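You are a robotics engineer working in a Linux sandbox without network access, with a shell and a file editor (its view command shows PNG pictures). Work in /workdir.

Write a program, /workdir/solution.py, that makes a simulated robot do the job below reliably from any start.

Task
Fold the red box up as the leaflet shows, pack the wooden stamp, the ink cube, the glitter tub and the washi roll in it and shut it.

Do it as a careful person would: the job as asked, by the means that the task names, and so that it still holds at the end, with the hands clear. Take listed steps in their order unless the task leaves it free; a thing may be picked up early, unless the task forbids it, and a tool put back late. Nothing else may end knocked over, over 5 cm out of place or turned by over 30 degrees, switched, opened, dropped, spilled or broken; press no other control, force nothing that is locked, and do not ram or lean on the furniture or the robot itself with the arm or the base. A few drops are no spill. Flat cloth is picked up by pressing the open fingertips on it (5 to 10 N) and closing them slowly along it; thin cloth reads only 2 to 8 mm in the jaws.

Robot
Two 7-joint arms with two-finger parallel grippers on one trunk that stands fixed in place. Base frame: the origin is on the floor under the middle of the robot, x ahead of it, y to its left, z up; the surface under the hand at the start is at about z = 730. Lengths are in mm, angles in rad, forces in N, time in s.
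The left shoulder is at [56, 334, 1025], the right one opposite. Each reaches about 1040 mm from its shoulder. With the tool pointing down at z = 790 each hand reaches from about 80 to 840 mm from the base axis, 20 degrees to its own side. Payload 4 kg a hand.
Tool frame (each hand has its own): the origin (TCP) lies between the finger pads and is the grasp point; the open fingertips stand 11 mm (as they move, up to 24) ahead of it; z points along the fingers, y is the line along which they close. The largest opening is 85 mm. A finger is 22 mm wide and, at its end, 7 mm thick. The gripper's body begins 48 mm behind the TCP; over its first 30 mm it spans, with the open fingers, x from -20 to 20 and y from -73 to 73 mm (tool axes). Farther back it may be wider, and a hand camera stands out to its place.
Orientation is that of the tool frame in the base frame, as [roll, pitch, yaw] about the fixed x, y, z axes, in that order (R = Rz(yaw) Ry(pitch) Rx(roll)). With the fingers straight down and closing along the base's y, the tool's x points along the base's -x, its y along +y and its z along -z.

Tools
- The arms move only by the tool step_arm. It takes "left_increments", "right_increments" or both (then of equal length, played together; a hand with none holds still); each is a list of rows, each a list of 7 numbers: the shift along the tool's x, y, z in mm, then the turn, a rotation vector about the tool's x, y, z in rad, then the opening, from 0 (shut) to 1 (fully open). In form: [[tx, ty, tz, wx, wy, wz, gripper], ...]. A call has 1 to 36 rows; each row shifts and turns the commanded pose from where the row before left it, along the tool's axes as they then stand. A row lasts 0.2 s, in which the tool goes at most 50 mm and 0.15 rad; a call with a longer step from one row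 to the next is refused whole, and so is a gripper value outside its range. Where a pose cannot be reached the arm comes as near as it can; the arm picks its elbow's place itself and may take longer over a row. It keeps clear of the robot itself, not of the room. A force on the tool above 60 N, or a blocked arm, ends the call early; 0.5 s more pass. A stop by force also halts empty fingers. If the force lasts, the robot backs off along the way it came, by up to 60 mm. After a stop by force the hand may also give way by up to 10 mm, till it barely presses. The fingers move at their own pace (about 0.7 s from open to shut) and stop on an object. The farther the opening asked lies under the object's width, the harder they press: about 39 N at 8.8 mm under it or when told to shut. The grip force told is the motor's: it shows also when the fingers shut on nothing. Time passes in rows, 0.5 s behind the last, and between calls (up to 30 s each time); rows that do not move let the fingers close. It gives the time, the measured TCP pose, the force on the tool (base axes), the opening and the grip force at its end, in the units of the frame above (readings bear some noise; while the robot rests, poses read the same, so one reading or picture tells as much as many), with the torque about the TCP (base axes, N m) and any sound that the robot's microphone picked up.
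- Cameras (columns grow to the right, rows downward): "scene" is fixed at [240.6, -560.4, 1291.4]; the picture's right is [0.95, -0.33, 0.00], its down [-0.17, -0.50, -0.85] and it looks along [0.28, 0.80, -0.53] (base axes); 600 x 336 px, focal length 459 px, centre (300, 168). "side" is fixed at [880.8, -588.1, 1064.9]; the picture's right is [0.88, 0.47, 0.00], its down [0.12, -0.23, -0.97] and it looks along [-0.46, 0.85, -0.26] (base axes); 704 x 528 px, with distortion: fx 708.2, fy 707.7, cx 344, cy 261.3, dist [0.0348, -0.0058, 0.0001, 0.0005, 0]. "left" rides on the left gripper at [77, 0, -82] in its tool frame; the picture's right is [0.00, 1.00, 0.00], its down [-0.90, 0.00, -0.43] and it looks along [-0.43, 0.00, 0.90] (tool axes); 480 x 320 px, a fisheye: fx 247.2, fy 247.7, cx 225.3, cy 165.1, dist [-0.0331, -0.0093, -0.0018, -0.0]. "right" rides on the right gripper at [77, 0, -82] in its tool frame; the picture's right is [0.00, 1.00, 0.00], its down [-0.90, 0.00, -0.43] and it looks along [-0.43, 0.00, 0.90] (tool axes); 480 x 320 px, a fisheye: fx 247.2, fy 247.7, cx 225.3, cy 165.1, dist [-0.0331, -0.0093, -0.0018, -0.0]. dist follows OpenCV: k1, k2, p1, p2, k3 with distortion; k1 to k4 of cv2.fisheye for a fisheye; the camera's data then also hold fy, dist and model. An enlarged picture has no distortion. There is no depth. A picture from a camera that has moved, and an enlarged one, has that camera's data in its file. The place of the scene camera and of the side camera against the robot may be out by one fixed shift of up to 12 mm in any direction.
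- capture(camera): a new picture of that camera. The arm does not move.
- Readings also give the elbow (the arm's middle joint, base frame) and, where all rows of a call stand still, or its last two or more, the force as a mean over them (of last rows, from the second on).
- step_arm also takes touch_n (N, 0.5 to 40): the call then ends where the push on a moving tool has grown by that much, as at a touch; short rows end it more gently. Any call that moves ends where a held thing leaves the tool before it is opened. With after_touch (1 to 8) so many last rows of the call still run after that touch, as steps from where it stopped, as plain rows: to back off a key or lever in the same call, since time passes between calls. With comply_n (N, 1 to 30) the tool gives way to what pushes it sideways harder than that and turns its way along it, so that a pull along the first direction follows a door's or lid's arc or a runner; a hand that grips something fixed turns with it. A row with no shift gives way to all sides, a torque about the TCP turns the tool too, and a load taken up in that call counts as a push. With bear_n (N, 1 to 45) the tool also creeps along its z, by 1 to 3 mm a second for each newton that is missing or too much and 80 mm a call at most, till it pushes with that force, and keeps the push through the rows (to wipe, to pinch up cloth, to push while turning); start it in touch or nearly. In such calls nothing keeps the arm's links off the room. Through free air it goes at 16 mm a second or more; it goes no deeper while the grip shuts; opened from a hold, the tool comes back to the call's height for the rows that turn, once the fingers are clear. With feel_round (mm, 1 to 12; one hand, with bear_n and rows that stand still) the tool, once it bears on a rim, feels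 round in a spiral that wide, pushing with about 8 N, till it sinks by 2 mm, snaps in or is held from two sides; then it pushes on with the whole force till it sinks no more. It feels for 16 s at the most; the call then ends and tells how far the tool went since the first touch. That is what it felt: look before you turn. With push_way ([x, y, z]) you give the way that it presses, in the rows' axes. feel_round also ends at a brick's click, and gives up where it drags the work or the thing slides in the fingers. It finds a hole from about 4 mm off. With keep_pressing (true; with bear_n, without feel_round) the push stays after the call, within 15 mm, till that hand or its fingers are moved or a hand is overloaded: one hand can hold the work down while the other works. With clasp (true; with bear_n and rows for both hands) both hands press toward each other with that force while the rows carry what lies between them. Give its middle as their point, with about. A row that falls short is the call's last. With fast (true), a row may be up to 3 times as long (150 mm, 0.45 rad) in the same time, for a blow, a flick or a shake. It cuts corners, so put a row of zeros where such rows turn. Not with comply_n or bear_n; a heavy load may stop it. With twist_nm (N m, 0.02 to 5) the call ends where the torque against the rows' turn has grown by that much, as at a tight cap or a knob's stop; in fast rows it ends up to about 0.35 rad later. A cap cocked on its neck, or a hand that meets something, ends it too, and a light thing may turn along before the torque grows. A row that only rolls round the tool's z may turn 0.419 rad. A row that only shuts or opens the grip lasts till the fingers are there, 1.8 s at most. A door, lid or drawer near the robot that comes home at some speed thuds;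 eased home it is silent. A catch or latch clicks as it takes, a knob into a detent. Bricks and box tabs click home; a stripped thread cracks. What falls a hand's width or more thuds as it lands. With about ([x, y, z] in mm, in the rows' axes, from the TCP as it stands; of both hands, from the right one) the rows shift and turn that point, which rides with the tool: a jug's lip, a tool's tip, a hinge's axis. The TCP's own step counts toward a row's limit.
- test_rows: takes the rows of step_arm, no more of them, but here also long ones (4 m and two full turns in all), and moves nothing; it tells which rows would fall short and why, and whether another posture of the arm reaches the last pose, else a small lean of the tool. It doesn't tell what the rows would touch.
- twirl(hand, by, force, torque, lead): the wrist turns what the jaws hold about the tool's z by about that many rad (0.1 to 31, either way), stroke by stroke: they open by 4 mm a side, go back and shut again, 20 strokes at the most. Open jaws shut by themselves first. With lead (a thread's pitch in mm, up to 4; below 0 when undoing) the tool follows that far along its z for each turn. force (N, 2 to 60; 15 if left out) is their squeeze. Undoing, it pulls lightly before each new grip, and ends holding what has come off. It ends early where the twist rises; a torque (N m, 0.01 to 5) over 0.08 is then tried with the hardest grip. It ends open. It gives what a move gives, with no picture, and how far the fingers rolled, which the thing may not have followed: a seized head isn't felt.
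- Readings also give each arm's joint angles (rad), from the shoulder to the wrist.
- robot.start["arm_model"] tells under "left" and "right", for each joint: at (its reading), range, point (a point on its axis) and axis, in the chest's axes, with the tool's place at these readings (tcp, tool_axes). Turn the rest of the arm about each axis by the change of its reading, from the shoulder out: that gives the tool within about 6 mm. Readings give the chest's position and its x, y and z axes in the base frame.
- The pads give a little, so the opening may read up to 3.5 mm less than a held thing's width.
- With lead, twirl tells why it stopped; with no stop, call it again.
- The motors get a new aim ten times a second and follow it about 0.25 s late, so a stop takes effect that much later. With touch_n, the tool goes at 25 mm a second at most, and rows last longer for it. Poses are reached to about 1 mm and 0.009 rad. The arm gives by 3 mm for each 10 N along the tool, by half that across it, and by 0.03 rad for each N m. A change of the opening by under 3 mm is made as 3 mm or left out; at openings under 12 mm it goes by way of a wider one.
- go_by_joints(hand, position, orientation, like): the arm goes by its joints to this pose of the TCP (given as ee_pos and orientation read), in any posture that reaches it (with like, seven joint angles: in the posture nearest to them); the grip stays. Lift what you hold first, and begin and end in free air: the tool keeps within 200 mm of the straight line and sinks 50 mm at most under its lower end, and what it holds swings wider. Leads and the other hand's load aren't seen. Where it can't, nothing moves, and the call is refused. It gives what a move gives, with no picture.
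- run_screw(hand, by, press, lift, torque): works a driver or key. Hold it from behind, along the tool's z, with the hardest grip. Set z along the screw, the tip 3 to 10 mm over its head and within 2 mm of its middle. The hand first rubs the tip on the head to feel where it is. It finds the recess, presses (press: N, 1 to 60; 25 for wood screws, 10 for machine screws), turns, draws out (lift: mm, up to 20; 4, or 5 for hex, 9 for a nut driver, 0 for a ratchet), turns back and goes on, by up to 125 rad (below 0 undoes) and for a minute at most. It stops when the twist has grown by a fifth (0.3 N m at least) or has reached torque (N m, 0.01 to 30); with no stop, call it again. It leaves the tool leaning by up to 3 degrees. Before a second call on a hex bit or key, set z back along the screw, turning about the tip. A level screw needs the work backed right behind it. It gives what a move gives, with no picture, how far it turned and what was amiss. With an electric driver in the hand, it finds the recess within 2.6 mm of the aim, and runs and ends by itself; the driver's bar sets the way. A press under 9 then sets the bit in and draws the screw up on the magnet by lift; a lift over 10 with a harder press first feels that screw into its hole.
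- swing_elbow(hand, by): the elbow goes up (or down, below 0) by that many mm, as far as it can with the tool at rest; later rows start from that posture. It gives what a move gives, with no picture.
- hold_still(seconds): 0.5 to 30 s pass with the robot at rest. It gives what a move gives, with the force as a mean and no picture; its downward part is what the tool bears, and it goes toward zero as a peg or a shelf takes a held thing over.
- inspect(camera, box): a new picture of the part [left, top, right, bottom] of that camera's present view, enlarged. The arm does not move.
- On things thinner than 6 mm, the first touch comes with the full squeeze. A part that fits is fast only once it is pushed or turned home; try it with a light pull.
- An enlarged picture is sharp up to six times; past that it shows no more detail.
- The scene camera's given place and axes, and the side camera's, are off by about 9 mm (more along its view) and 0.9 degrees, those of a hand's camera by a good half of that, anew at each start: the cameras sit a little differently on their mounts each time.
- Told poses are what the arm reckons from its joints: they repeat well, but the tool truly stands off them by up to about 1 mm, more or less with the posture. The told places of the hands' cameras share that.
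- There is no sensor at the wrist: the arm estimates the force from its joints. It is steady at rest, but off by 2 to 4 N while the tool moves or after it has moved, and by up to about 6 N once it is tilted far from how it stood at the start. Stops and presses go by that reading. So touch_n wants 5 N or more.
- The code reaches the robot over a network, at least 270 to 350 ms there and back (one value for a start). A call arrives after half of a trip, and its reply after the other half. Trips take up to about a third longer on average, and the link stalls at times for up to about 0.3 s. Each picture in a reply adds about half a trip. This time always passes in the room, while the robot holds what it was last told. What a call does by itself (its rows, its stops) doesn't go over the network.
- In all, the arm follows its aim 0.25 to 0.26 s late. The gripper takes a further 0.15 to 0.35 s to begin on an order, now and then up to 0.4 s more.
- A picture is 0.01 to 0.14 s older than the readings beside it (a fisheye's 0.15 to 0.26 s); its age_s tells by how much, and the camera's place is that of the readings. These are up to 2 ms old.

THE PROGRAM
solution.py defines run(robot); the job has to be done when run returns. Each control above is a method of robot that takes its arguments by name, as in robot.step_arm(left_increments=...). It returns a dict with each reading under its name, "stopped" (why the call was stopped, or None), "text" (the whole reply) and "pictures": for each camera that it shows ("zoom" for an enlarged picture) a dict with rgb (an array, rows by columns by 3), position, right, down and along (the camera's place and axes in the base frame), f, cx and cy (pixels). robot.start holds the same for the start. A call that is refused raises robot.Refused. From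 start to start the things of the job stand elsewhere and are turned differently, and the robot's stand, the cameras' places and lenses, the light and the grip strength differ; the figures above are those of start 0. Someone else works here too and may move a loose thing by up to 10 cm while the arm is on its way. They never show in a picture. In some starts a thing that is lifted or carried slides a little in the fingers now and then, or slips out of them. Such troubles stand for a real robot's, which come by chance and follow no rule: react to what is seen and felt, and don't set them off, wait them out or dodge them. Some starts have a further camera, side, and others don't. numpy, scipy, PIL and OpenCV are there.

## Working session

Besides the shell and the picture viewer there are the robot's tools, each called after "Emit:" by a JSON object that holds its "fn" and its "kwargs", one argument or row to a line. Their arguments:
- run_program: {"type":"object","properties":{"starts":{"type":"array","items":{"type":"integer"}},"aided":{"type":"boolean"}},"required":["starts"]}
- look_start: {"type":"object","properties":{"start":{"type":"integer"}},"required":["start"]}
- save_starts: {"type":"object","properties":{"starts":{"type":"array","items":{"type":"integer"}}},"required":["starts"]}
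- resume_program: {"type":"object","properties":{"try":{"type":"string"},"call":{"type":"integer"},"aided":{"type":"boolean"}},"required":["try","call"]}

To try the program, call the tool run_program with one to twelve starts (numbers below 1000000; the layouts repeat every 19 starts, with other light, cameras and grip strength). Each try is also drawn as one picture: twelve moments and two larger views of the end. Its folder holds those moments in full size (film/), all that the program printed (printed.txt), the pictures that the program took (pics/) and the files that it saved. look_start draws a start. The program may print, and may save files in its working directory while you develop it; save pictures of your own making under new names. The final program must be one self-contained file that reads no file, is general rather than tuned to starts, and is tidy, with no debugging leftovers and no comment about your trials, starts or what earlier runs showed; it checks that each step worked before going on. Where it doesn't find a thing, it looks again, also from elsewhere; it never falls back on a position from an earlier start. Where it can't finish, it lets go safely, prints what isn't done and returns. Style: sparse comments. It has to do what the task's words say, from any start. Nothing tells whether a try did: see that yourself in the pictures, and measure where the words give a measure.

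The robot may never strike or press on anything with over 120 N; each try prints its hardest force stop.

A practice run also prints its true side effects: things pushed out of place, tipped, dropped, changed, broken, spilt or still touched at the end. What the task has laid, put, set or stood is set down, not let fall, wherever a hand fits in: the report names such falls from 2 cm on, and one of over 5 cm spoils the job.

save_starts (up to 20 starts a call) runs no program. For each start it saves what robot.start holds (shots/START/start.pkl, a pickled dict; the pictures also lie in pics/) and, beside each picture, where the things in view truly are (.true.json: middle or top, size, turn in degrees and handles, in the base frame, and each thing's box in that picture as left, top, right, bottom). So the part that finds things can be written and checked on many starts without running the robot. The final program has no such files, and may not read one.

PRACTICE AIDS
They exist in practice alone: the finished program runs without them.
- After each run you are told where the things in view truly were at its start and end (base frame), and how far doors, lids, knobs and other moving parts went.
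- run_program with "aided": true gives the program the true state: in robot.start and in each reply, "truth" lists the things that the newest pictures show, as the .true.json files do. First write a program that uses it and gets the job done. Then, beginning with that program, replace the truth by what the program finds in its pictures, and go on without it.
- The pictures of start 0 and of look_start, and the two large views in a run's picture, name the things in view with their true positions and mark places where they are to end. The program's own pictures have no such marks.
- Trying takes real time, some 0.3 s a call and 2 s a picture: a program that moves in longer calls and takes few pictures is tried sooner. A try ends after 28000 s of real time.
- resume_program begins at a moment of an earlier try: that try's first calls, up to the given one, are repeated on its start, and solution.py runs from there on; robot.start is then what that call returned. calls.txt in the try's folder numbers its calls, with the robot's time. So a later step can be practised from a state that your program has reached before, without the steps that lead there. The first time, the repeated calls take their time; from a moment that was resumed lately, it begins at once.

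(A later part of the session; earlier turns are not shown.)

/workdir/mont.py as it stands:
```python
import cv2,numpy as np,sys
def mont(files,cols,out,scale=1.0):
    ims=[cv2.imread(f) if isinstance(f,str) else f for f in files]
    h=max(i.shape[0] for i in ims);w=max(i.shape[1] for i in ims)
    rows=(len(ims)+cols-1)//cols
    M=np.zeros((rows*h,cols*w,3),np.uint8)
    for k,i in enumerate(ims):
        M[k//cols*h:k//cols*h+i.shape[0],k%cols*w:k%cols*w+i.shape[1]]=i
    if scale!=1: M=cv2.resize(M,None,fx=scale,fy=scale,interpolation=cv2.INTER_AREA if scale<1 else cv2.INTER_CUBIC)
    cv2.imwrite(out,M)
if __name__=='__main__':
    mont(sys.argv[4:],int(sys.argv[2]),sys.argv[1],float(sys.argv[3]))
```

View /workdir/v/a.png

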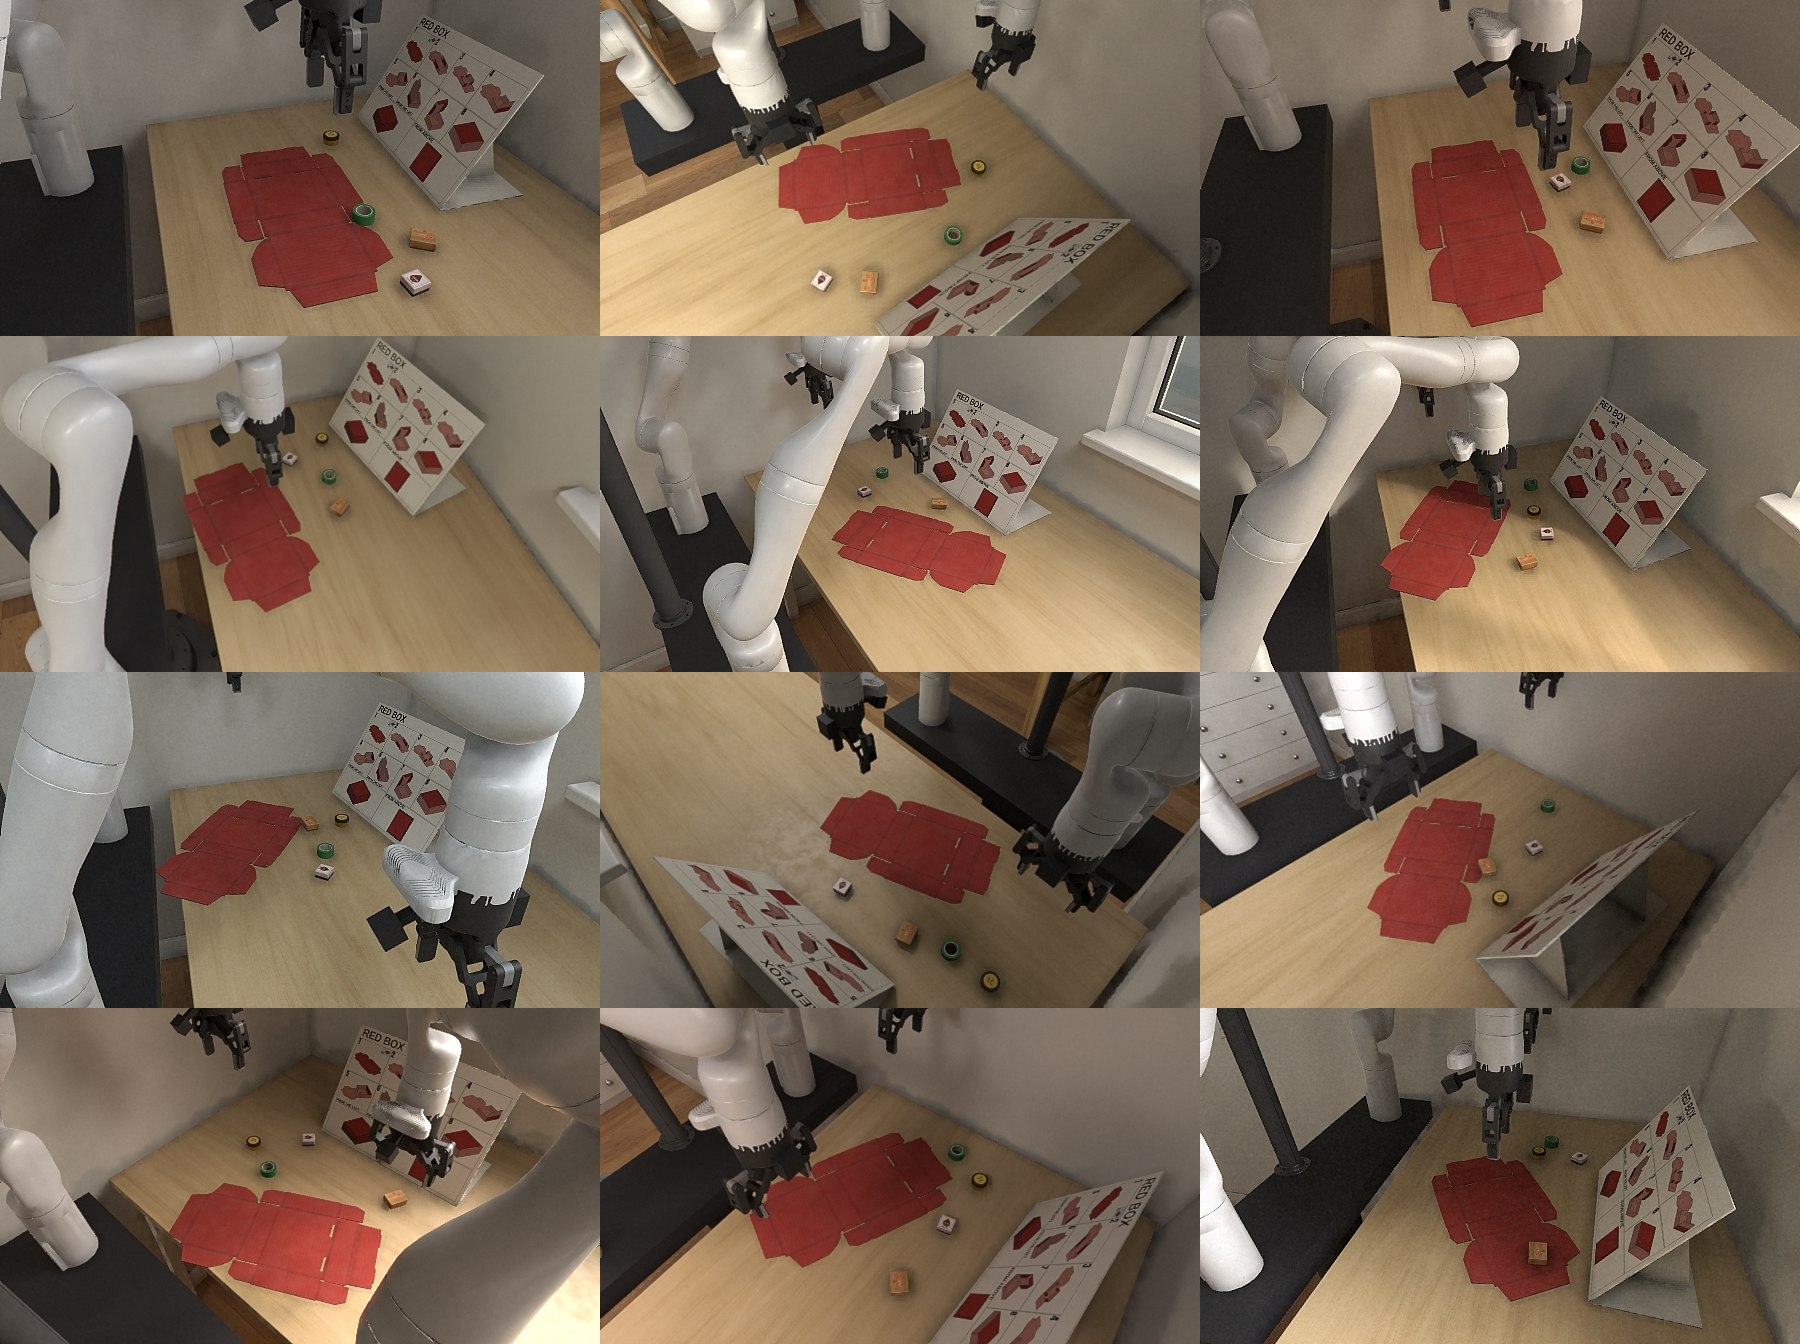

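View /workdir/v/b.png

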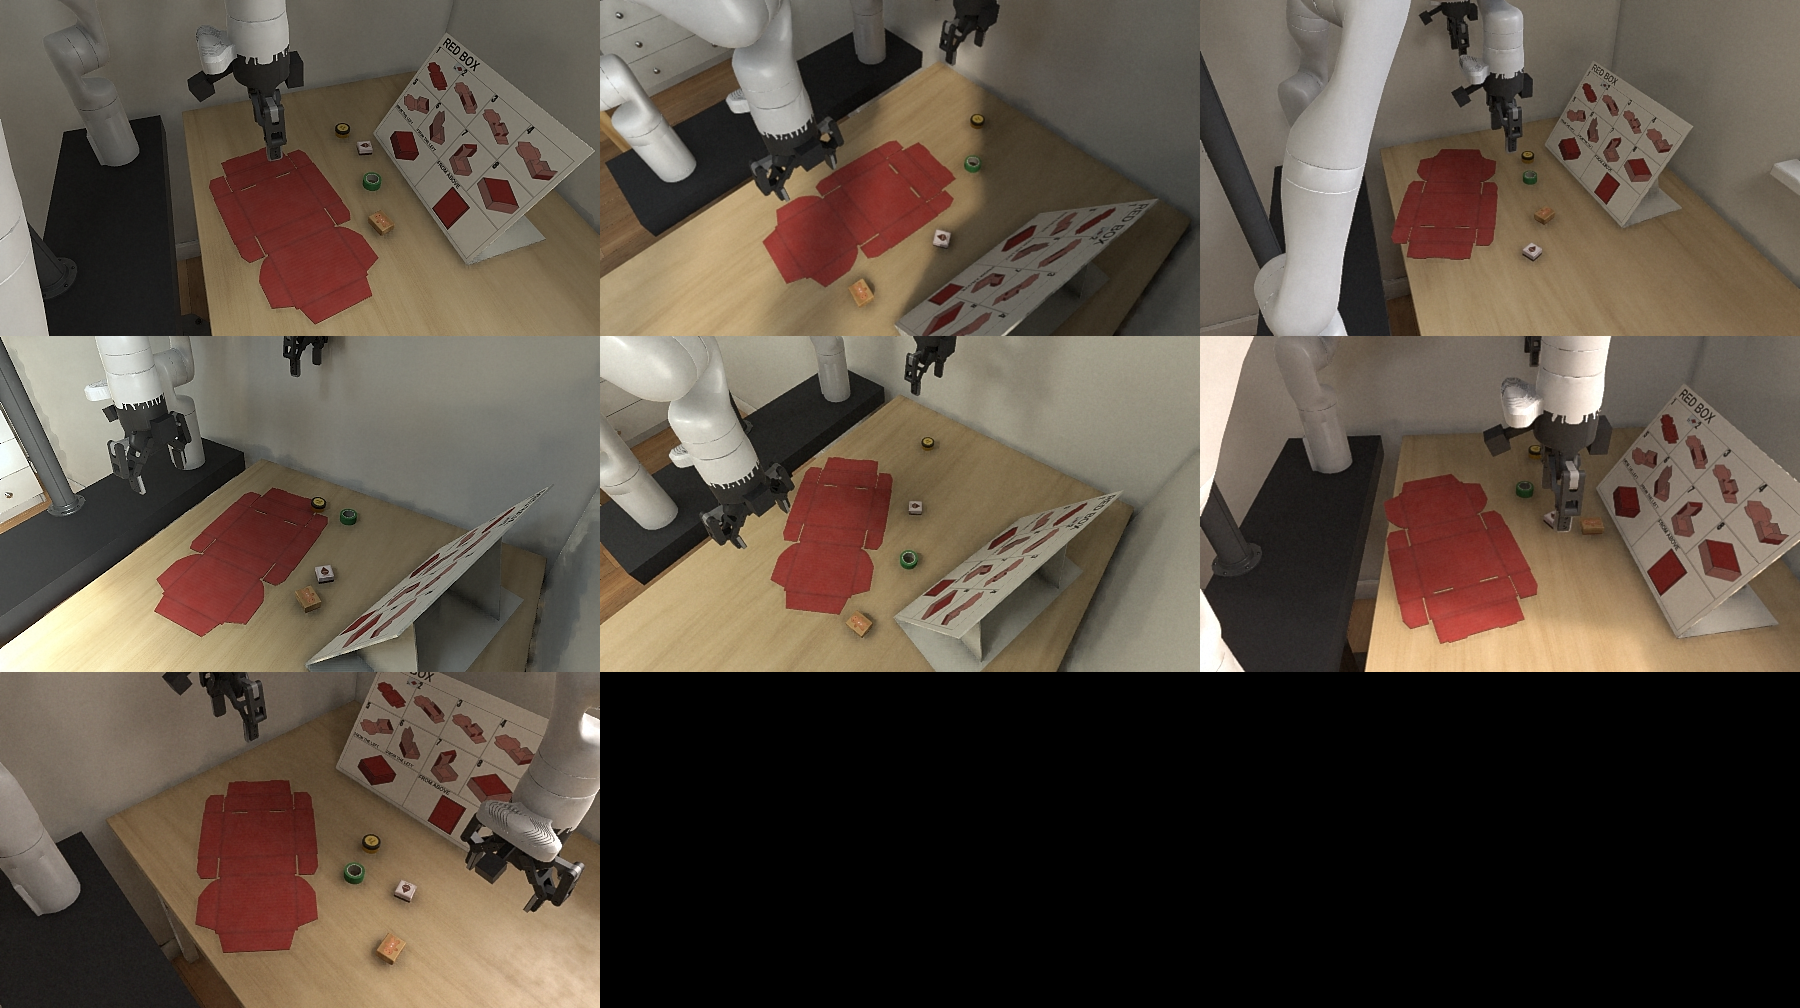

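```bash
cd /workdir; cat > solution.py <<'E'
import numpy as np, json
from scipy.spatial.transform import Rotation as Rot
def pose(r,h): return np.array(r[h+'_ee_pos']),Rot.from_euler('xyz',r[h+'_orientation'])
def go(robot,r,h,p,R,g=1):
    p0,R0=pose(r,h)
    rv=(R0.inv()*R).as_rotvec()
    n=int(max(np.linalg.norm(p-p0)/45,np.linalg.norm(rv)/.14))+1
    rows=[]
    for i in range(n):
        Ri=R0*Rot.from_rotvec(rv*i/n)
        rows.append(list(Ri.inv().apply((p-p0)/n))+list(rv/n)+[g])
    return robot.step_arm(**{h+'_increments':rows})
def run(robot):
    r=robot.start
    print(json.dumps(r['truth']))
    robot.inspect(camera='scene',box=[350,10,560,215])
    D=Rot.from_euler('xyz',[np.pi,0,np.pi])
    r=go(robot,r,'right',np.array([450,-300,1057]),D)
    print(r['text']); print(r.keys(), r['pictures'].keys())
    r=go(robot,r,'left',np.array([560,190,900]),Rot.from_euler('y',-0.65)*D)
    print(r['text'])
    r=robot.capture(camera='left')
    print(r['text']);print(json.dumps(r['truth']))
    for b in ([90,20,230,120],[220,20,360,120],[90,100,230,200],[220,100,360,200],[90,170,230,270],[220,170,360,270]):
        r=robot.inspect(camera='left',box=b)
    print(r['text'])
    print({k:v for k,v in r['pictures']['zoom'].items() if k!='rgb'},r['pictures']['zoom']['rgb'].shape)
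    r=robot.hold_still(seconds=0.5)
    r=go(robot,r,'left',np.array([520,110,1000]),Rot.from_euler('y',0.44)*D)
    r=robot.capture(camera='left')
    print(json.dumps(r['truth']))
    for b in ([40,40,420,300],[60,80,240,240],[200,80,380,240]):
        r=robot.inspect(camera='left',box=b)
E
```

```text
(no output)
```

Emit:
{"fn": "run_program", "kwargs": {
  "starts": [0],
  "aided": true
}}

```text
start 0: the program ran to its end; ended at 14 s after 16 calls; force stops 0; side effects: none; picture: runs/002_start0/film.png
truly, at the start (base frame, mm): red box middle [486.0, 173.0, 731.0], turned 177.0 degrees; wooden stamp middle [658.0, -48.0, 740.0], turned -124.0 degrees; red box inside top [486.0, 171.0, 733.0], turned 177.0 degrees; ink cube middle [593.0, -132.0, 739.0], turned -83.0 degrees; glitter tub middle [643.0, 343.0, 741.0], turned -142.0 degrees; washi roll middle [588.0, 46.0, 743.0], turned -158.0 degrees; red box lid flap middle [473.0, -99.0, 731.0], turned to 0.0 degrees (shut 90.0, open 0.0); red box inner wall middle [493.0, 323.0, 731.0], turned to -0.0 degrees (shut 90.0, open 0.0); red box lid middle [477.0, -13.0, 731.0], turned to 0.0 degrees (shut 90.0, open 0.0); red box wall top middle [492.0, 296.0, 731.0], turned to -0.0 degrees (shut 90.0, open 0.0); red box right lid wing middle [382.0, -12.0, 731.0], turned to 0.0 degrees (shut 90.0, open 0.0); red box front wall middle [491.0, 268.0, 731.0], turned to -0.0 degrees (shut 90.0, open 0.0); red box left lid wing middle [572.0, -21.0, 731.0], turned to -0.0 degrees (shut 90.0, open 0.0); red box left front ear middle [596.0, 265.0, 731.0], turned to -0.0 degrees (shut 90.0, open 0.0); red box right front ear middle [385.0, 275.0, 731.0], turned to -0.0 degrees (shut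 90.0, open 0.0); red box back wall middle [482.0, 77.0, 731.0], turned to -0.0 degrees (shut 90.0, open 0.0)
truly, at the end (base frame, mm): red box middle [486.0, 173.0, 731.0], turned 177.0 degrees; wooden stamp middle [658.0, -48.0, 740.0], turned -124.0 degrees; red box inside top [486.0, 171.0, 733.0], turned 177.0 degrees; ink cube middle [593.0, -132.0, 739.0], turned -83.0 degrees; glitter tub middle [643.0, 343.0, 741.0], turned -142.0 degrees; washi roll middle [588.0, 46.0, 743.0], turned -158.0 degrees; red box back wall middle [482.0, 77.0, 731.0], turned to -0.0 degrees (shut 90.0, open 0.0); red box left back ear middle [587.0, 73.0, 731.0], turned to -0.0 degrees (shut 90.0, open 0.0); red box left side middle [592.0, 168.0, 731.0], turned to -0.0 degrees (shut 90.0, open 0.0); red box lid middle [477.0, -13.0, 731.0], turned to 0.0 degrees (shut 90.0, open 0.0); red box left lid wing middle [572.0, -21.0, 731.0], turned to -0.0 degrees (shut 90.0, open 0.0); red box right back ear middle [376.0, 83.0, 731.0], turned to 0.0 degrees (shut 90.0, open 0.0); red box right side middle [381.0, 178.0, 731.0], turned to -0.0 degrees (shut 90.0, open 0.0); red box front wall middle [491.0, 268.0, 731.0], turned to -0.0 degrees (shut 90.0, open 0.0); red box left front ear middle [596.0, 265.0, 731.0], turned to -0.0 degrees (shut 90.0, open 0.0); red box right lid wing middle [382.0, -12.0, 731.0], turned to 0.0 degrees (shut 90.0, open 0.0)
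truly, parts that move: red box lid flap turns from 90 (shut) to 0 (open) degrees: 0 at the start, 0 to 0 on the way, 0 at the end; red box inner wall turns from 90 (shut) to 0 (open) degrees: -0 at the start, -0 to -0 on the way, -0 at the end; red box lid turns from 90 (shut) to 0 (open) degrees: 0 at the start, 0 to 0 on the way, 0 at the end; red box wall top turns from 90 (shut) to 0 (open) degrees: -0 at the start, -0 to -0 on the way, -0 at the end; red box right lid wing turns from 90 (shut) to 0 (open) degrees: 0 at the start, 0 to 0 on the way, 0 at the end; red box front wall turns from 90 (shut) to 0 (open) degrees: -0 at the start, -0 to -0 on the way, -0 at the end; red box left lid wing turns from 90 (shut) to 0 (open) degrees: -0 at the start, -0 to -0 on the way, -0 at the end; red box left front ear turns from 90 (shut) to 0 (open) degrees: -0 at the start, -0 to -0 on the way, -0 at the end
: "red box inside", "top": [486.0, 171.0, 733.0], "size": [136.0, 106.0], "yaw": 177.0}, {"name": "ink cube", "centre": [593.0, -132.0, 739.0], "size": [34.0, 34.0, 19.0], "yaw": -83.0, "tilt": 0, "foot_top_z": [730.0, 749.0]}, {"name": "glitter tub", "centre": [643.0, 343.0, 741.0], "size": [40.0, 40.0, 22.0], "yaw": -142.0, "tilt": 0, "foot_top_z": [730.0, 752.0]}, {"name": "washi roll", "centre": [588.0, 46.0, 743.0], "size": [42.0, 42.0, 20.0], "yaw": -158.0, "tilt": 0, "foot_top_z": [733.0, 753.0]}, {"name": "red box back wall", "centre": [482.0, 77.0, 731.0], "moves": "turns", "axis": [-1.0, 0.05, 0.0], "pivot": [483.0, 101.0, 731.0], "now": -0.0, "shut_open": [90.0, 0.0]}, {"name": "red box left back ear", "centre": [587.0, 73.0, 731.0], "handles": [[577.0, 53.0, 731.0]], "moves": "turns", "axis": [-1.0, 0.05, 0.0], "pivot": [589.0, 100.0, 731.0], "now": -0.0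, "shut_open": [90.0, 0.0]}, {"name": "red box left side", "centre": [592.0, 168.0, 731.0], "moves": "turns", "axis": [-0.05, -1.0, 0.0], "pivot": [568.0, 169.0, 731.0], "now": -0.0, "shut_open": [90.0, 0.0]}, {"name": "red box lid", "centre": [477.0, -13.0, 731.0], "moves": "turns", "axis": [-1.0, 0.05, 0.0], "pivot": [481.0, 53.0, 731.0], "now": 0.0, "shut_open": [90.0, 0.0]}, {"name": "red box left lid wing", "centre": [572.0, -21.0, 731.0], "handles": [[586.0, -33.0, 731.0]], "moves": "turns", "axis": [-0.05, -1.0, 0.0], "pivot": [554.0, -17.0, 731.0], "now": -0.0, "shut_open": [90.0, 0.0]}, {"name": "red box right back ear", "centre": [376.0, 83.0, 731.0], "handles": [[380.0, 62.0, 731.0]], "moves": "turns", "axis": [-1.0, 0.05, 0.0], "pivot": [377.0, 110.0, 731.0], "now": 0.0, "shut_open": [90.0, 0.0]}, {"name": "red box right side", "centre": [381.0, 178.0, 731.0], "moves": "turns", "axis": [0.05, 1.0, 0.0], "pivot": [405.0, 177.0, 731.0], "now": -0.0, "shut_open": [90.0, 0.0]}, {"name": "red box front wall", "centre": [491.0, 268.0, 731.0], "moves": "turns", "axis": [1.0, -0.05, 0.0], "pivot": [490.0, 244.0, 731.0], "now": -0.0, "shut_open": [90.0, 0.0]}, {"name": "red box left front ear", "centre": [596.0, 265.0, 731.0], "handles": [[588.0, 288.0, 731.0]], "moves": "turns", "axis": [1.0, -0.05, 0.0], "pivot": [596.0, 236.0, 731.0], "now": -0.0, "shut_open": [90.0, 0.0]}, {"name": "red box right lid wing", "centre": [382.0, -12.0, 731.0], "handles": [[368.0, -22.0, 731.0]], "moves": "turns", "axis": [0.05, 1.0, 0.0], "pivot": [401.0, -10.0, 731.0], "now": 0.0, "shut_open": [90.0, 0.0]}]
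```

```bash
cd /workdir; ls -R runs/002_start0; cat runs/002_start0/calls.txt; cut -c1-600 runs/002_start0/printed.txt | head -90
```

```text
runs/002_start0:
calls.txt
film
film.png
pics
printed.txt
solution.py

runs/002_start0/film:
00_0s.png
01_0s.png
02_5s.png
03_5s.png
04_5s.png
05_5s.png
06_12s.png
07_12s.png
08_12s.png
09_12s.png
10_14s.png
11_14s.png

runs/002_start0/pics:
000_left.json
000_left.png
000_right.json
000_right.png
000_scene.json
000_scene.png
000_side.json
000_side.png
001_zoom.json
001_zoom.png
004_left.json
004_left.png
006_zoom.json
006_zoom.png
007_zoom.json
007_zoom.png
008_zoom.json
008_zoom.png
009_zoom.json
009_zoom.png
010_zoom.json
010_zoom.png
011_zoom.json
011_zoom.png
015_left.json
015_left.png
016_zoom.json
016_zoom.png
017_zoom.json
017_zoom.png
018_zoom.json
018_zoom.png
1 0.2 s inspect
2 2.3 s step_arm
3 4.8 s step_arm
4 5.1 s capture
5 5.6 s inspect
6 6.0 s inspect
7 6.4 s inspect
8 6.8 s inspect
9 7.3 s inspect
10 7.7 s inspect
11 9.1 s hold_still
12 11.8 s step_arm
13 12.1 s capture
14 12.6 s inspect
15 13.0 s inspect
16 13.4 s inspect
[{"name": "red box", "centre": [486.0, 173.0, 731.0], "size": [163.0, 143.0, 3.0], "yaw": 177.0, "tilt": 0, "foot_top_z": [730.0, 733.0]}, {"name": "wooden stamp", "centre": [658.0, -48.0, 740.0], "size": [36.0, 46.0, 21.0], "yaw": -124.0, "tilt": 0, "foot_top_z": [730.0, 751.0]}, {"name": "red box inside", "top": [486.0, 171.0, 733.0], "size": [136.0, 106.0], "yaw": 177.0}, {"name": "ink cube", "centre": [593.0, -132.0, 739.0], "size": [34.0, 34.0, 19.0], "yaw": -83.0, "tilt": 0, "foot_top_z": [730.0, 749.0]}, {"name": "glitter tub", "centre": [643.0, 343.0, 741.0], "size": [40.0, 40.0, 22.0]
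clock: 2.3
left_ee_pos: [496.7, 382.2, 1056.3]
left_orientation: [-3.142, 0.002, 3.14]
left_contact_force: [0.4, 0.0, 0.0]
left_ft_torque: [-0.02, 0.09, 0.03]
left_grip_width: 85.2
left_grip_force: 0.1
left_joint angles: [-0.852, 0.644, -1.346, 1.415, 0.625, 1.56, 2.697]
left_elbow: [215.2, 522.8, 1364.8]
right_ee_pos: [449.7, -300.9, 1057.5]
right_orientation: [3.138, 0.0, -3.142]
right_contact_force: [-0.5, 1.8, 0.4]
right_ft_torque: [-0.33, -0.22, -0.04]
right_grip_width: 85.2
right_grip_force: 0.0
right_joint angles: [-0.082, 0.209, -0.188, 1.588, 0.037, 1.346, 3.032]
right_elbow: [146.0, -343.1, 1436.9]
right joints allow a turn about the tool's z of: [6.283, 0.0]
chest position: [-0.1, -0.0, 1024.7]
chest axes: [[1.0, 0.0, 0.0], [0.0, 1.0, 0.0], [0.0, 0.0, 1.0]]
dict_keys(['stopped', 'text', 'clock', 'left_ee_pos', 'left_orientation', 'left_contact_force', 'left_ft_torque', 'left_grip_width', 'left_grip_force', 'left_joint angles', 'left_elbow', 'right_ee_pos', 'right_orientation', 'right_contact_force', 'right_ft_torque', 'right_grip_width', 'right_grip_force', 'right_joint angles', 'right_elbow', "right joints allow a turn about the tool's z of", 'chest position', 'chest axes', 'truth', 'pictures']) dict_keys([])
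clock: 4.8
left_ee_pos: [559.3, 190.1, 899.9]
left_orientation: [-3.14, 0.648, -3.14]
left_contact_force: [1.6, -1.9, -1.7]
left_ft_torque: [-0.03, -0.13, 0.02]
left_grip_width: 85.2
left_grip_force: 0.1
left_joint angles: [-0.222, 0.6, -0.895, 2.124, 1.703, 0.71, 1.232]
left_elbow: [286.0, 389.0, 1375.1]
right_ee_pos: [449.9, -300.8, 1057.3]
right_orientation: [-3.141, 0.0, 3.142]
right_contact_force: [-0.5, 0.5, 0.7]
right_ft_torque: [-0.25, -0.23, -0.02]
right_grip_width: 85.2
right_grip_force: 0.1
right_joint angles: [-0.079, 0.211, -0.188, 1.588, 0.04, 1.347, 3.026]
right_elbow: [145.9, -342.1, 1436.1]
left joints allow a turn about the tool's z of: [1.745, -4.363]
chest position: [-0.1, -0.0, 1024.7]
chest axes: [[1.0, 0.0, 0.0], [0.0, 1.0, 0.0], [0.0, 0.0, 1.0]]
taken
[{"name": "red box", "centre": [486.0, 173.0, 731.0], "size": [163.0, 143.0, 3.0], "yaw": 177.0, "tilt": 0, "foot_top_z": [730.0, 733.0]}, {"name": "wooden stamp", "centre": [658.0, -48.0, 740.0], "size": [36.0, 46.0, 21.0], "yaw": -124.0, "tilt": 0, "foot_top_z": [730.0, 751.0]}, {"name": "red box inside", "top": [486.0, 171.0, 733.0], "size": [136.0, 106.0], "yaw": 177.0}, {"name": "ink cube", "centre": [593.0, -132.0, 739.0], "size": [34.0, 34.0, 19.0], "yaw": -83.0, "tilt": 0, "foot_top_z": [730.0, 749.0]}, {"name": "glitter tub", "centre": [643.0, 343.0, 741.0], "size": [40.0, 40.0, 22.0]
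2.80 times; it has an f, cx and cy of its own
{'position': array([449.9, 189.2, 918.4]), 'right': array([ 0.0024,  1.    , -0.0015]), 'down': array([4.589e-01, 2.000e-04, 8.885e-01]), 'along': array([ 0.8885, -0.0027, -0.4589]), 'f': 693.1, 'cx': 15.9, 'cy': 52.7, 'age_s': 0.175} (480, 480, 3)
[{"name": "red box", "centre": [486.0, 173.0, 731.0], "size": [163.0, 143.0, 3.0], "yaw": 177.0, "tilt": 0, "foot_top_z": [730.0, 733.0]}, {"name": "wooden stamp", "centre": [658.0, -48.0, 740.0], "size": [36.0, 46.0, 21.0], "yaw": -124.0, "tilt": 0, "foot_top_z": [730.0, 751.0]}, {"name": "red box inside", "top": [486.0, 171.0, 733.0], "size": [136.0, 106.0], "yaw": 177.0}, {"name": "ink cube", "centre": [593.0, -132.0, 739.0], "size": [34.0, 34.0, 19.0], "yaw": -83.0, "tilt": 0, "foot_top_z": [730.0, 749.0]}, {"name": "glitter tub", "centre": [643.0, 343.0, 741.0], "size": [40.0, 40.0, 22.0]
```

View /workdir/runs/002_start0/film.png

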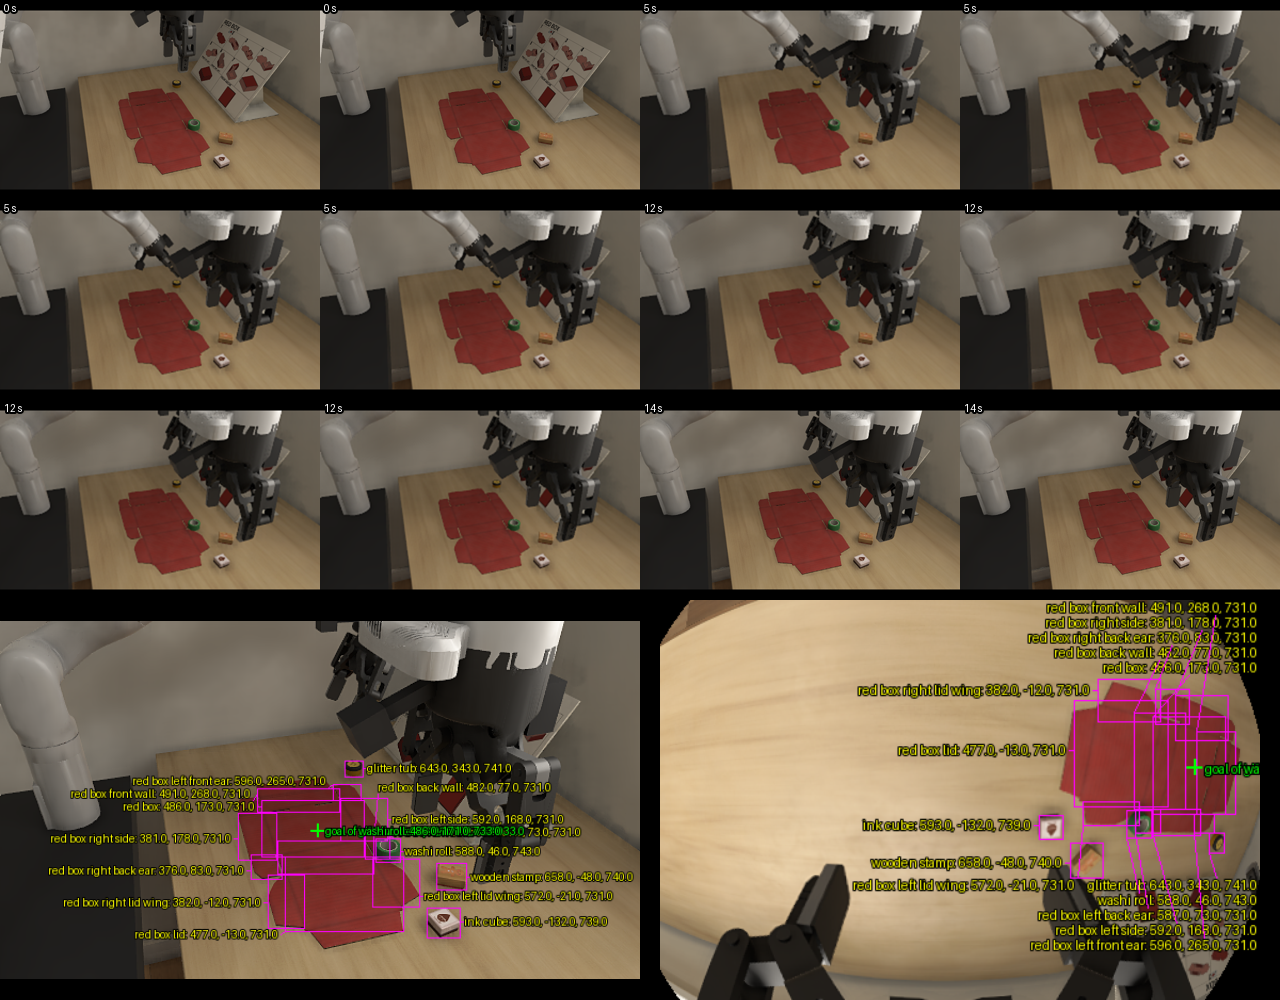

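```bash
cd /workdir; python3 - <<'E'
import cv2
from mont import mont
p='runs/002_start0/pics/'
im=cv2.imread(p+'004_left.png')
cv2.imwrite('v/a.png',cv2.resize(cv2.rotate(im,cv2.ROTATE_180),None,fx=3,fy=3,interpolation=cv2.INTER_CUBIC))
mont([cv2.rotate(cv2.imread(p+f'{i:03d}_zoom.png'),cv2.ROTATE_180) for i in (11,10,9,8,7,6)],2,'v/b.png')
E
```

```text
(no output)
```

View /workdir/v/a.png

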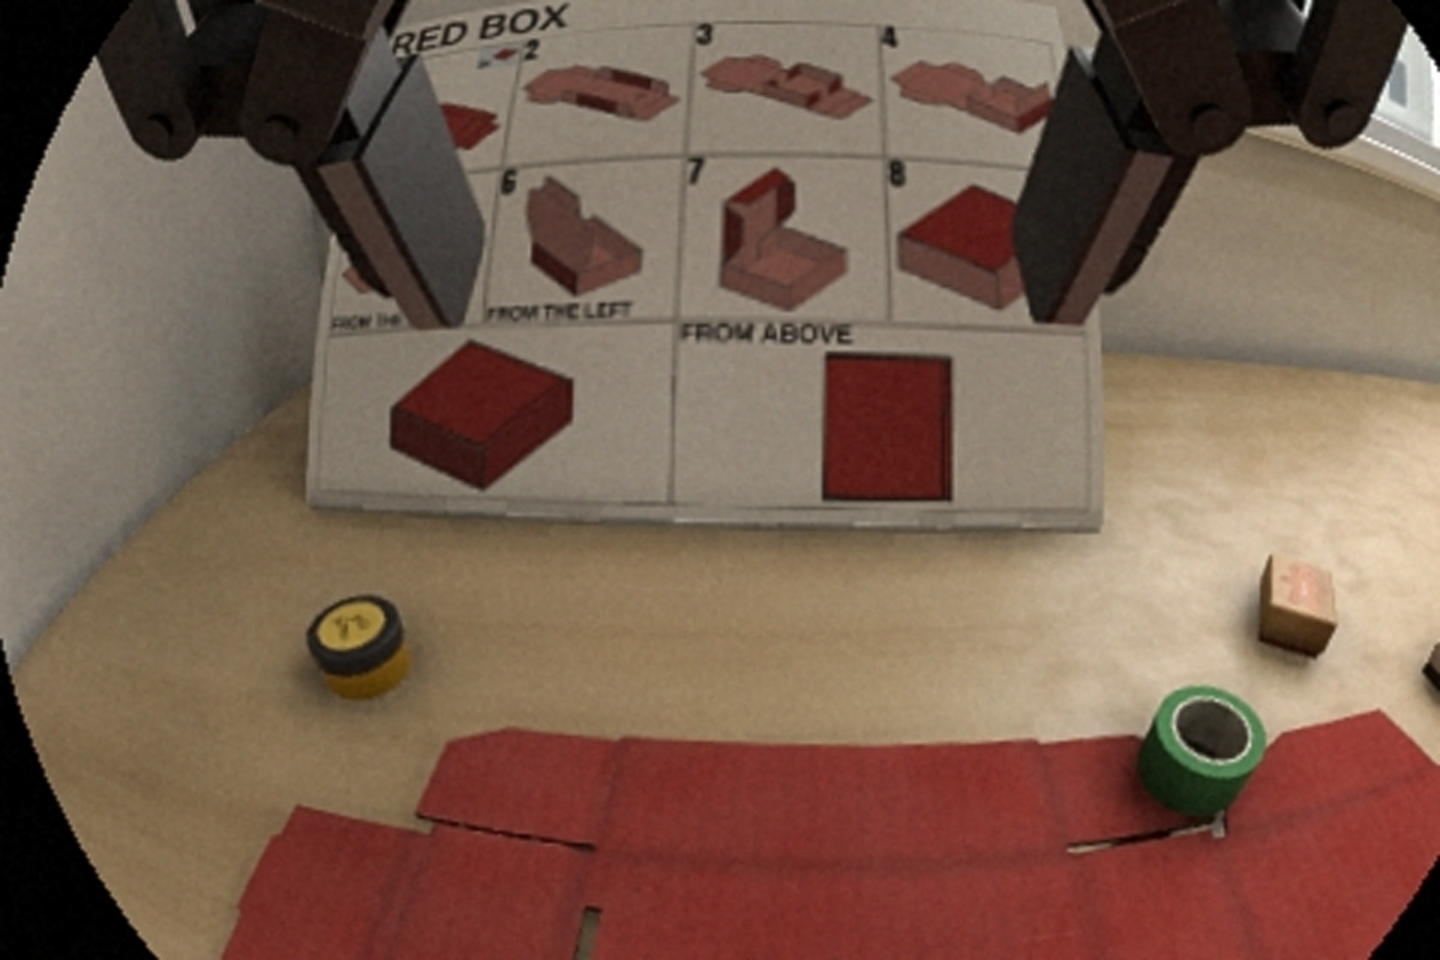

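View /workdir/runs/002_start0/pics/001_zoom.png

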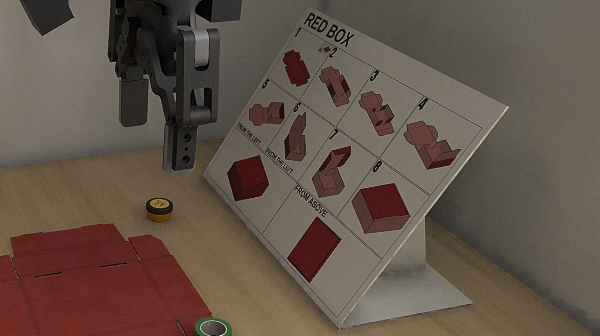

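```bash
cd /workdir; python3 - <<'E'
s=open('solution.py').read()
s=s[:s.index('def run')]
s+='''
def proj(p,X):
    d=np.array(X)-p['position'];v=np.array([d@p['right'],d@p['down'],d@p['along']])
    th=np.arctan2(np.hypot(*v[:2]),v[2]);k=p['dist'];t=th*(1+k[0]*th**2+k[1]*th**4+k[2]*th**6)
    return np.array([p['cx'],p['cy']])+p['f']*t*v[:2]/np.hypot(*v[:2])
def run(robot):
    r=robot.start
    D=Rot.from_euler('xyz',[np.pi,0,np.pi])
    r=go(robot,r,'right',np.array([350,-350,1157]),D)
    r=go(robot,r,'left',np.array([600,190,1040]),Rot.from_euler('y',-0.75)*D)
    r=robot.capture(camera='left')
    for y in (0,1):
      for x in range(4):
        robot.inspect(camera='left',box=[110+x*58,95+y*50,110+x*58+75,95+y*50+62])
    for p in ([486,260,900],[486,100,900],[477,-30,900]):
        r=go(robot,r,'left',np.array(p)+[40,0,0],Rot.from_euler('y',0.44)*D)
        r=robot.capture(camera='left')
        r=robot.inspect(camera='left',box=[105,20,345,240])
        r=robot.hold_still(seconds=0.5)
'''
open('solution.py','w').write(s)
E
```

```text
(no output)
```

Emit:
{"fn": "run_program", "kwargs": {
  "starts": [0]
}}

```text
start 0: the program crashed; ended at 11 s after 11 calls; force stops 0; side effects: none; picture: runs/003_start0/film.png
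truly, at the start (base frame, mm): red box middle [486.0, 173.0, 731.0], turned 177.0 degrees; wooden stamp middle [658.0, -48.0, 740.0], turned -124.0 degrees; red box inside top [486.0, 171.0, 733.0], turned 177.0 degrees; ink cube middle [593.0, -132.0, 739.0], turned -83.0 degrees; glitter tub middle [643.0, 343.0, 741.0], turned -142.0 degrees; washi roll middle [588.0, 46.0, 743.0], turned -158.0 degrees; red box lid flap middle [473.0, -99.0, 731.0], turned to 0.0 degrees (shut 90.0, open 0.0); red box inner wall middle [493.0, 323.0, 731.0], turned to -0.0 degrees (shut 90.0, open 0.0); red box lid middle [477.0, -13.0, 731.0], turned to 0.0 degrees (shut 90.0, open 0.0); red box wall top middle [492.0, 296.0, 731.0], turned to -0.0 degrees (shut 90.0, open 0.0); red box right lid wing middle [382.0, -12.0, 731.0], turned to 0.0 degrees (shut 90.0, open 0.0); red box front wall middle [491.0, 268.0, 731.0], turned to -0.0 degrees (shut 90.0, open 0.0); red box left lid wing middle [572.0, -21.0, 731.0], turned to -0.0 degrees (shut 90.0, open 0.0); red box left front ear middle [596.0, 265.0, 731.0], turned to -0.0 degrees (shut 90.0, open 0.0); red box right front ear middle [385.0, 275.0, 731.0], turned to -0.0 degrees (shut 90.0, open 0.0); red box back wall middle [482.0, 77.0, 731.0], turned to -0.0 degrees (shut 90.0, open 0.0)
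truly, at the end (base frame, mm): red box middle [486.0, 173.0, 731.0], turned 177.0 degrees; wooden stamp middle [658.0, -48.0, 740.0], turned -124.0 degrees; red box inside top [486.0, 171.0, 733.0], turned 177.0 degrees; ink cube middle [593.0, -132.0, 739.0], turned -83.0 degrees; glitter tub middle [643.0, 343.0, 741.0], turned -142.0 degrees; washi roll middle [588.0, 46.0, 743.0], turned -158.0 degrees; red box left side middle [592.0, 168.0, 731.0], turned to -0.0 degrees (shut 90.0, open 0.0); red box left front ear middle [596.0, 265.0, 731.0], turned to -0.0 degrees (shut 90.0, open 0.0); red box left back ear middle [587.0, 73.0, 731.0], turned to -0.0 degrees (shut 90.0, open 0.0); box leaflet middle [846.0, 228.0, 863.0], turned -93.0 degrees; red box front wall middle [491.0, 268.0, 731.0], turned to -0.0 degrees (shut 90.0, open 0.0); red box wall top middle [492.0, 296.0, 731.0], turned to -0.0 degrees (shut 90.0, open 0.0); red box back wall middle [482.0, 77.0, 731.0], turned to -0.0 degrees (shut 90.0, open 0.0); red box inner wall middle [493.0, 323.0, 731.0], turned to -0.0 degrees (shut 90.0, open 0.0); red box left lid wing middle [572.0, -21.0, 731.0], turned to -0.0 degrees (shut 90.0, open 0.0); red box right side middle [381.0, 178.0, 731.0], turned to -0.0 degrees (shut 90.0, open 0.0)
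truly, parts that move: red box lid flap turns from 90 (shut) to 0 (open) degrees: 0 at the start, 0 to 0 on the way, 0 at the end; red box inner wall turns from 90 (shut) to 0 (open) degrees: -0 at the start, -0 to -0 on the way, -0 at the end; red box lid turns from 90 (shut) to 0 (open) degrees: 0 at the start, 0 to 0 on the way, 0 at the end; red box wall top turns from 90 (shut) to 0 (open) degrees: -0 at the start, -0 to -0 on the way, -0 at the end; red box right lid wing turns from 90 (shut) to 0 (open) degrees: 0 at the start, 0 to 0 on the way, 0 at the end; red box front wall turns from 90 (shut) to 0 (open) degrees: -0 at the start, -0 to -0 on the way, -0 at the end; red box left lid wing turns from 90 (shut) to 0 (open) degrees: -0 at the start, -0 to -0 on the way, -0 at the end; red box left front ear turns from 90 (shut) to 0 (open) degrees: -0 at the start, -0 to -0 on the way, -0 at the end
Traceback (most recent call last):
  File "solution.py", line 28, in run
    r=go(robot,r,'left',np.array(p)+[40,0,0],Rot.from_euler('y',0.44)*D)
  File "solution.py", line 5, in go
    p0,R0=pose(r,h)
          ~~~~^^^^^
  File "solution.py", line 3, in pose
    def pose(r,h): return np.array(r[h+'_ee_pos']),Rot.from_euler('xyz',r[h+'_orientation'])
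                                   ~^^^^^^^^^^^^^
KeyError: 'left_ee_pos'
```

```bash
cd /workdir; ls runs/003_start0/pics; python3 - <<'E'
import cv2,glob
from mont import mont
fs=sorted(glob.glob('runs/003_start0/pics/*zoom.png'))[::-1]
mont([cv2.rotate(cv2.imread(f),cv2.ROTATE_180) for f in fs],4,'v/b.png')
E
sed -i 's/r=robot.capture/robot.capture/; s/r=robot.inspect/robot.inspect/' solution.py
```

```text
000_left.json
000_left.png
000_right.json
000_right.png
000_scene.json
000_scene.png
000_side.json
000_side.png
004_left.json
004_left.png
005_zoom.json
005_zoom.png
006_zoom.json
006_zoom.png
007_zoom.json
007_zoom.png
008_zoom.json
008_zoom.png
009_zoom.json
009_zoom.png
010_zoom.json
010_zoom.png
011_zoom.json
011_zoom.png
012_zoom.json
012_zoom.png
```

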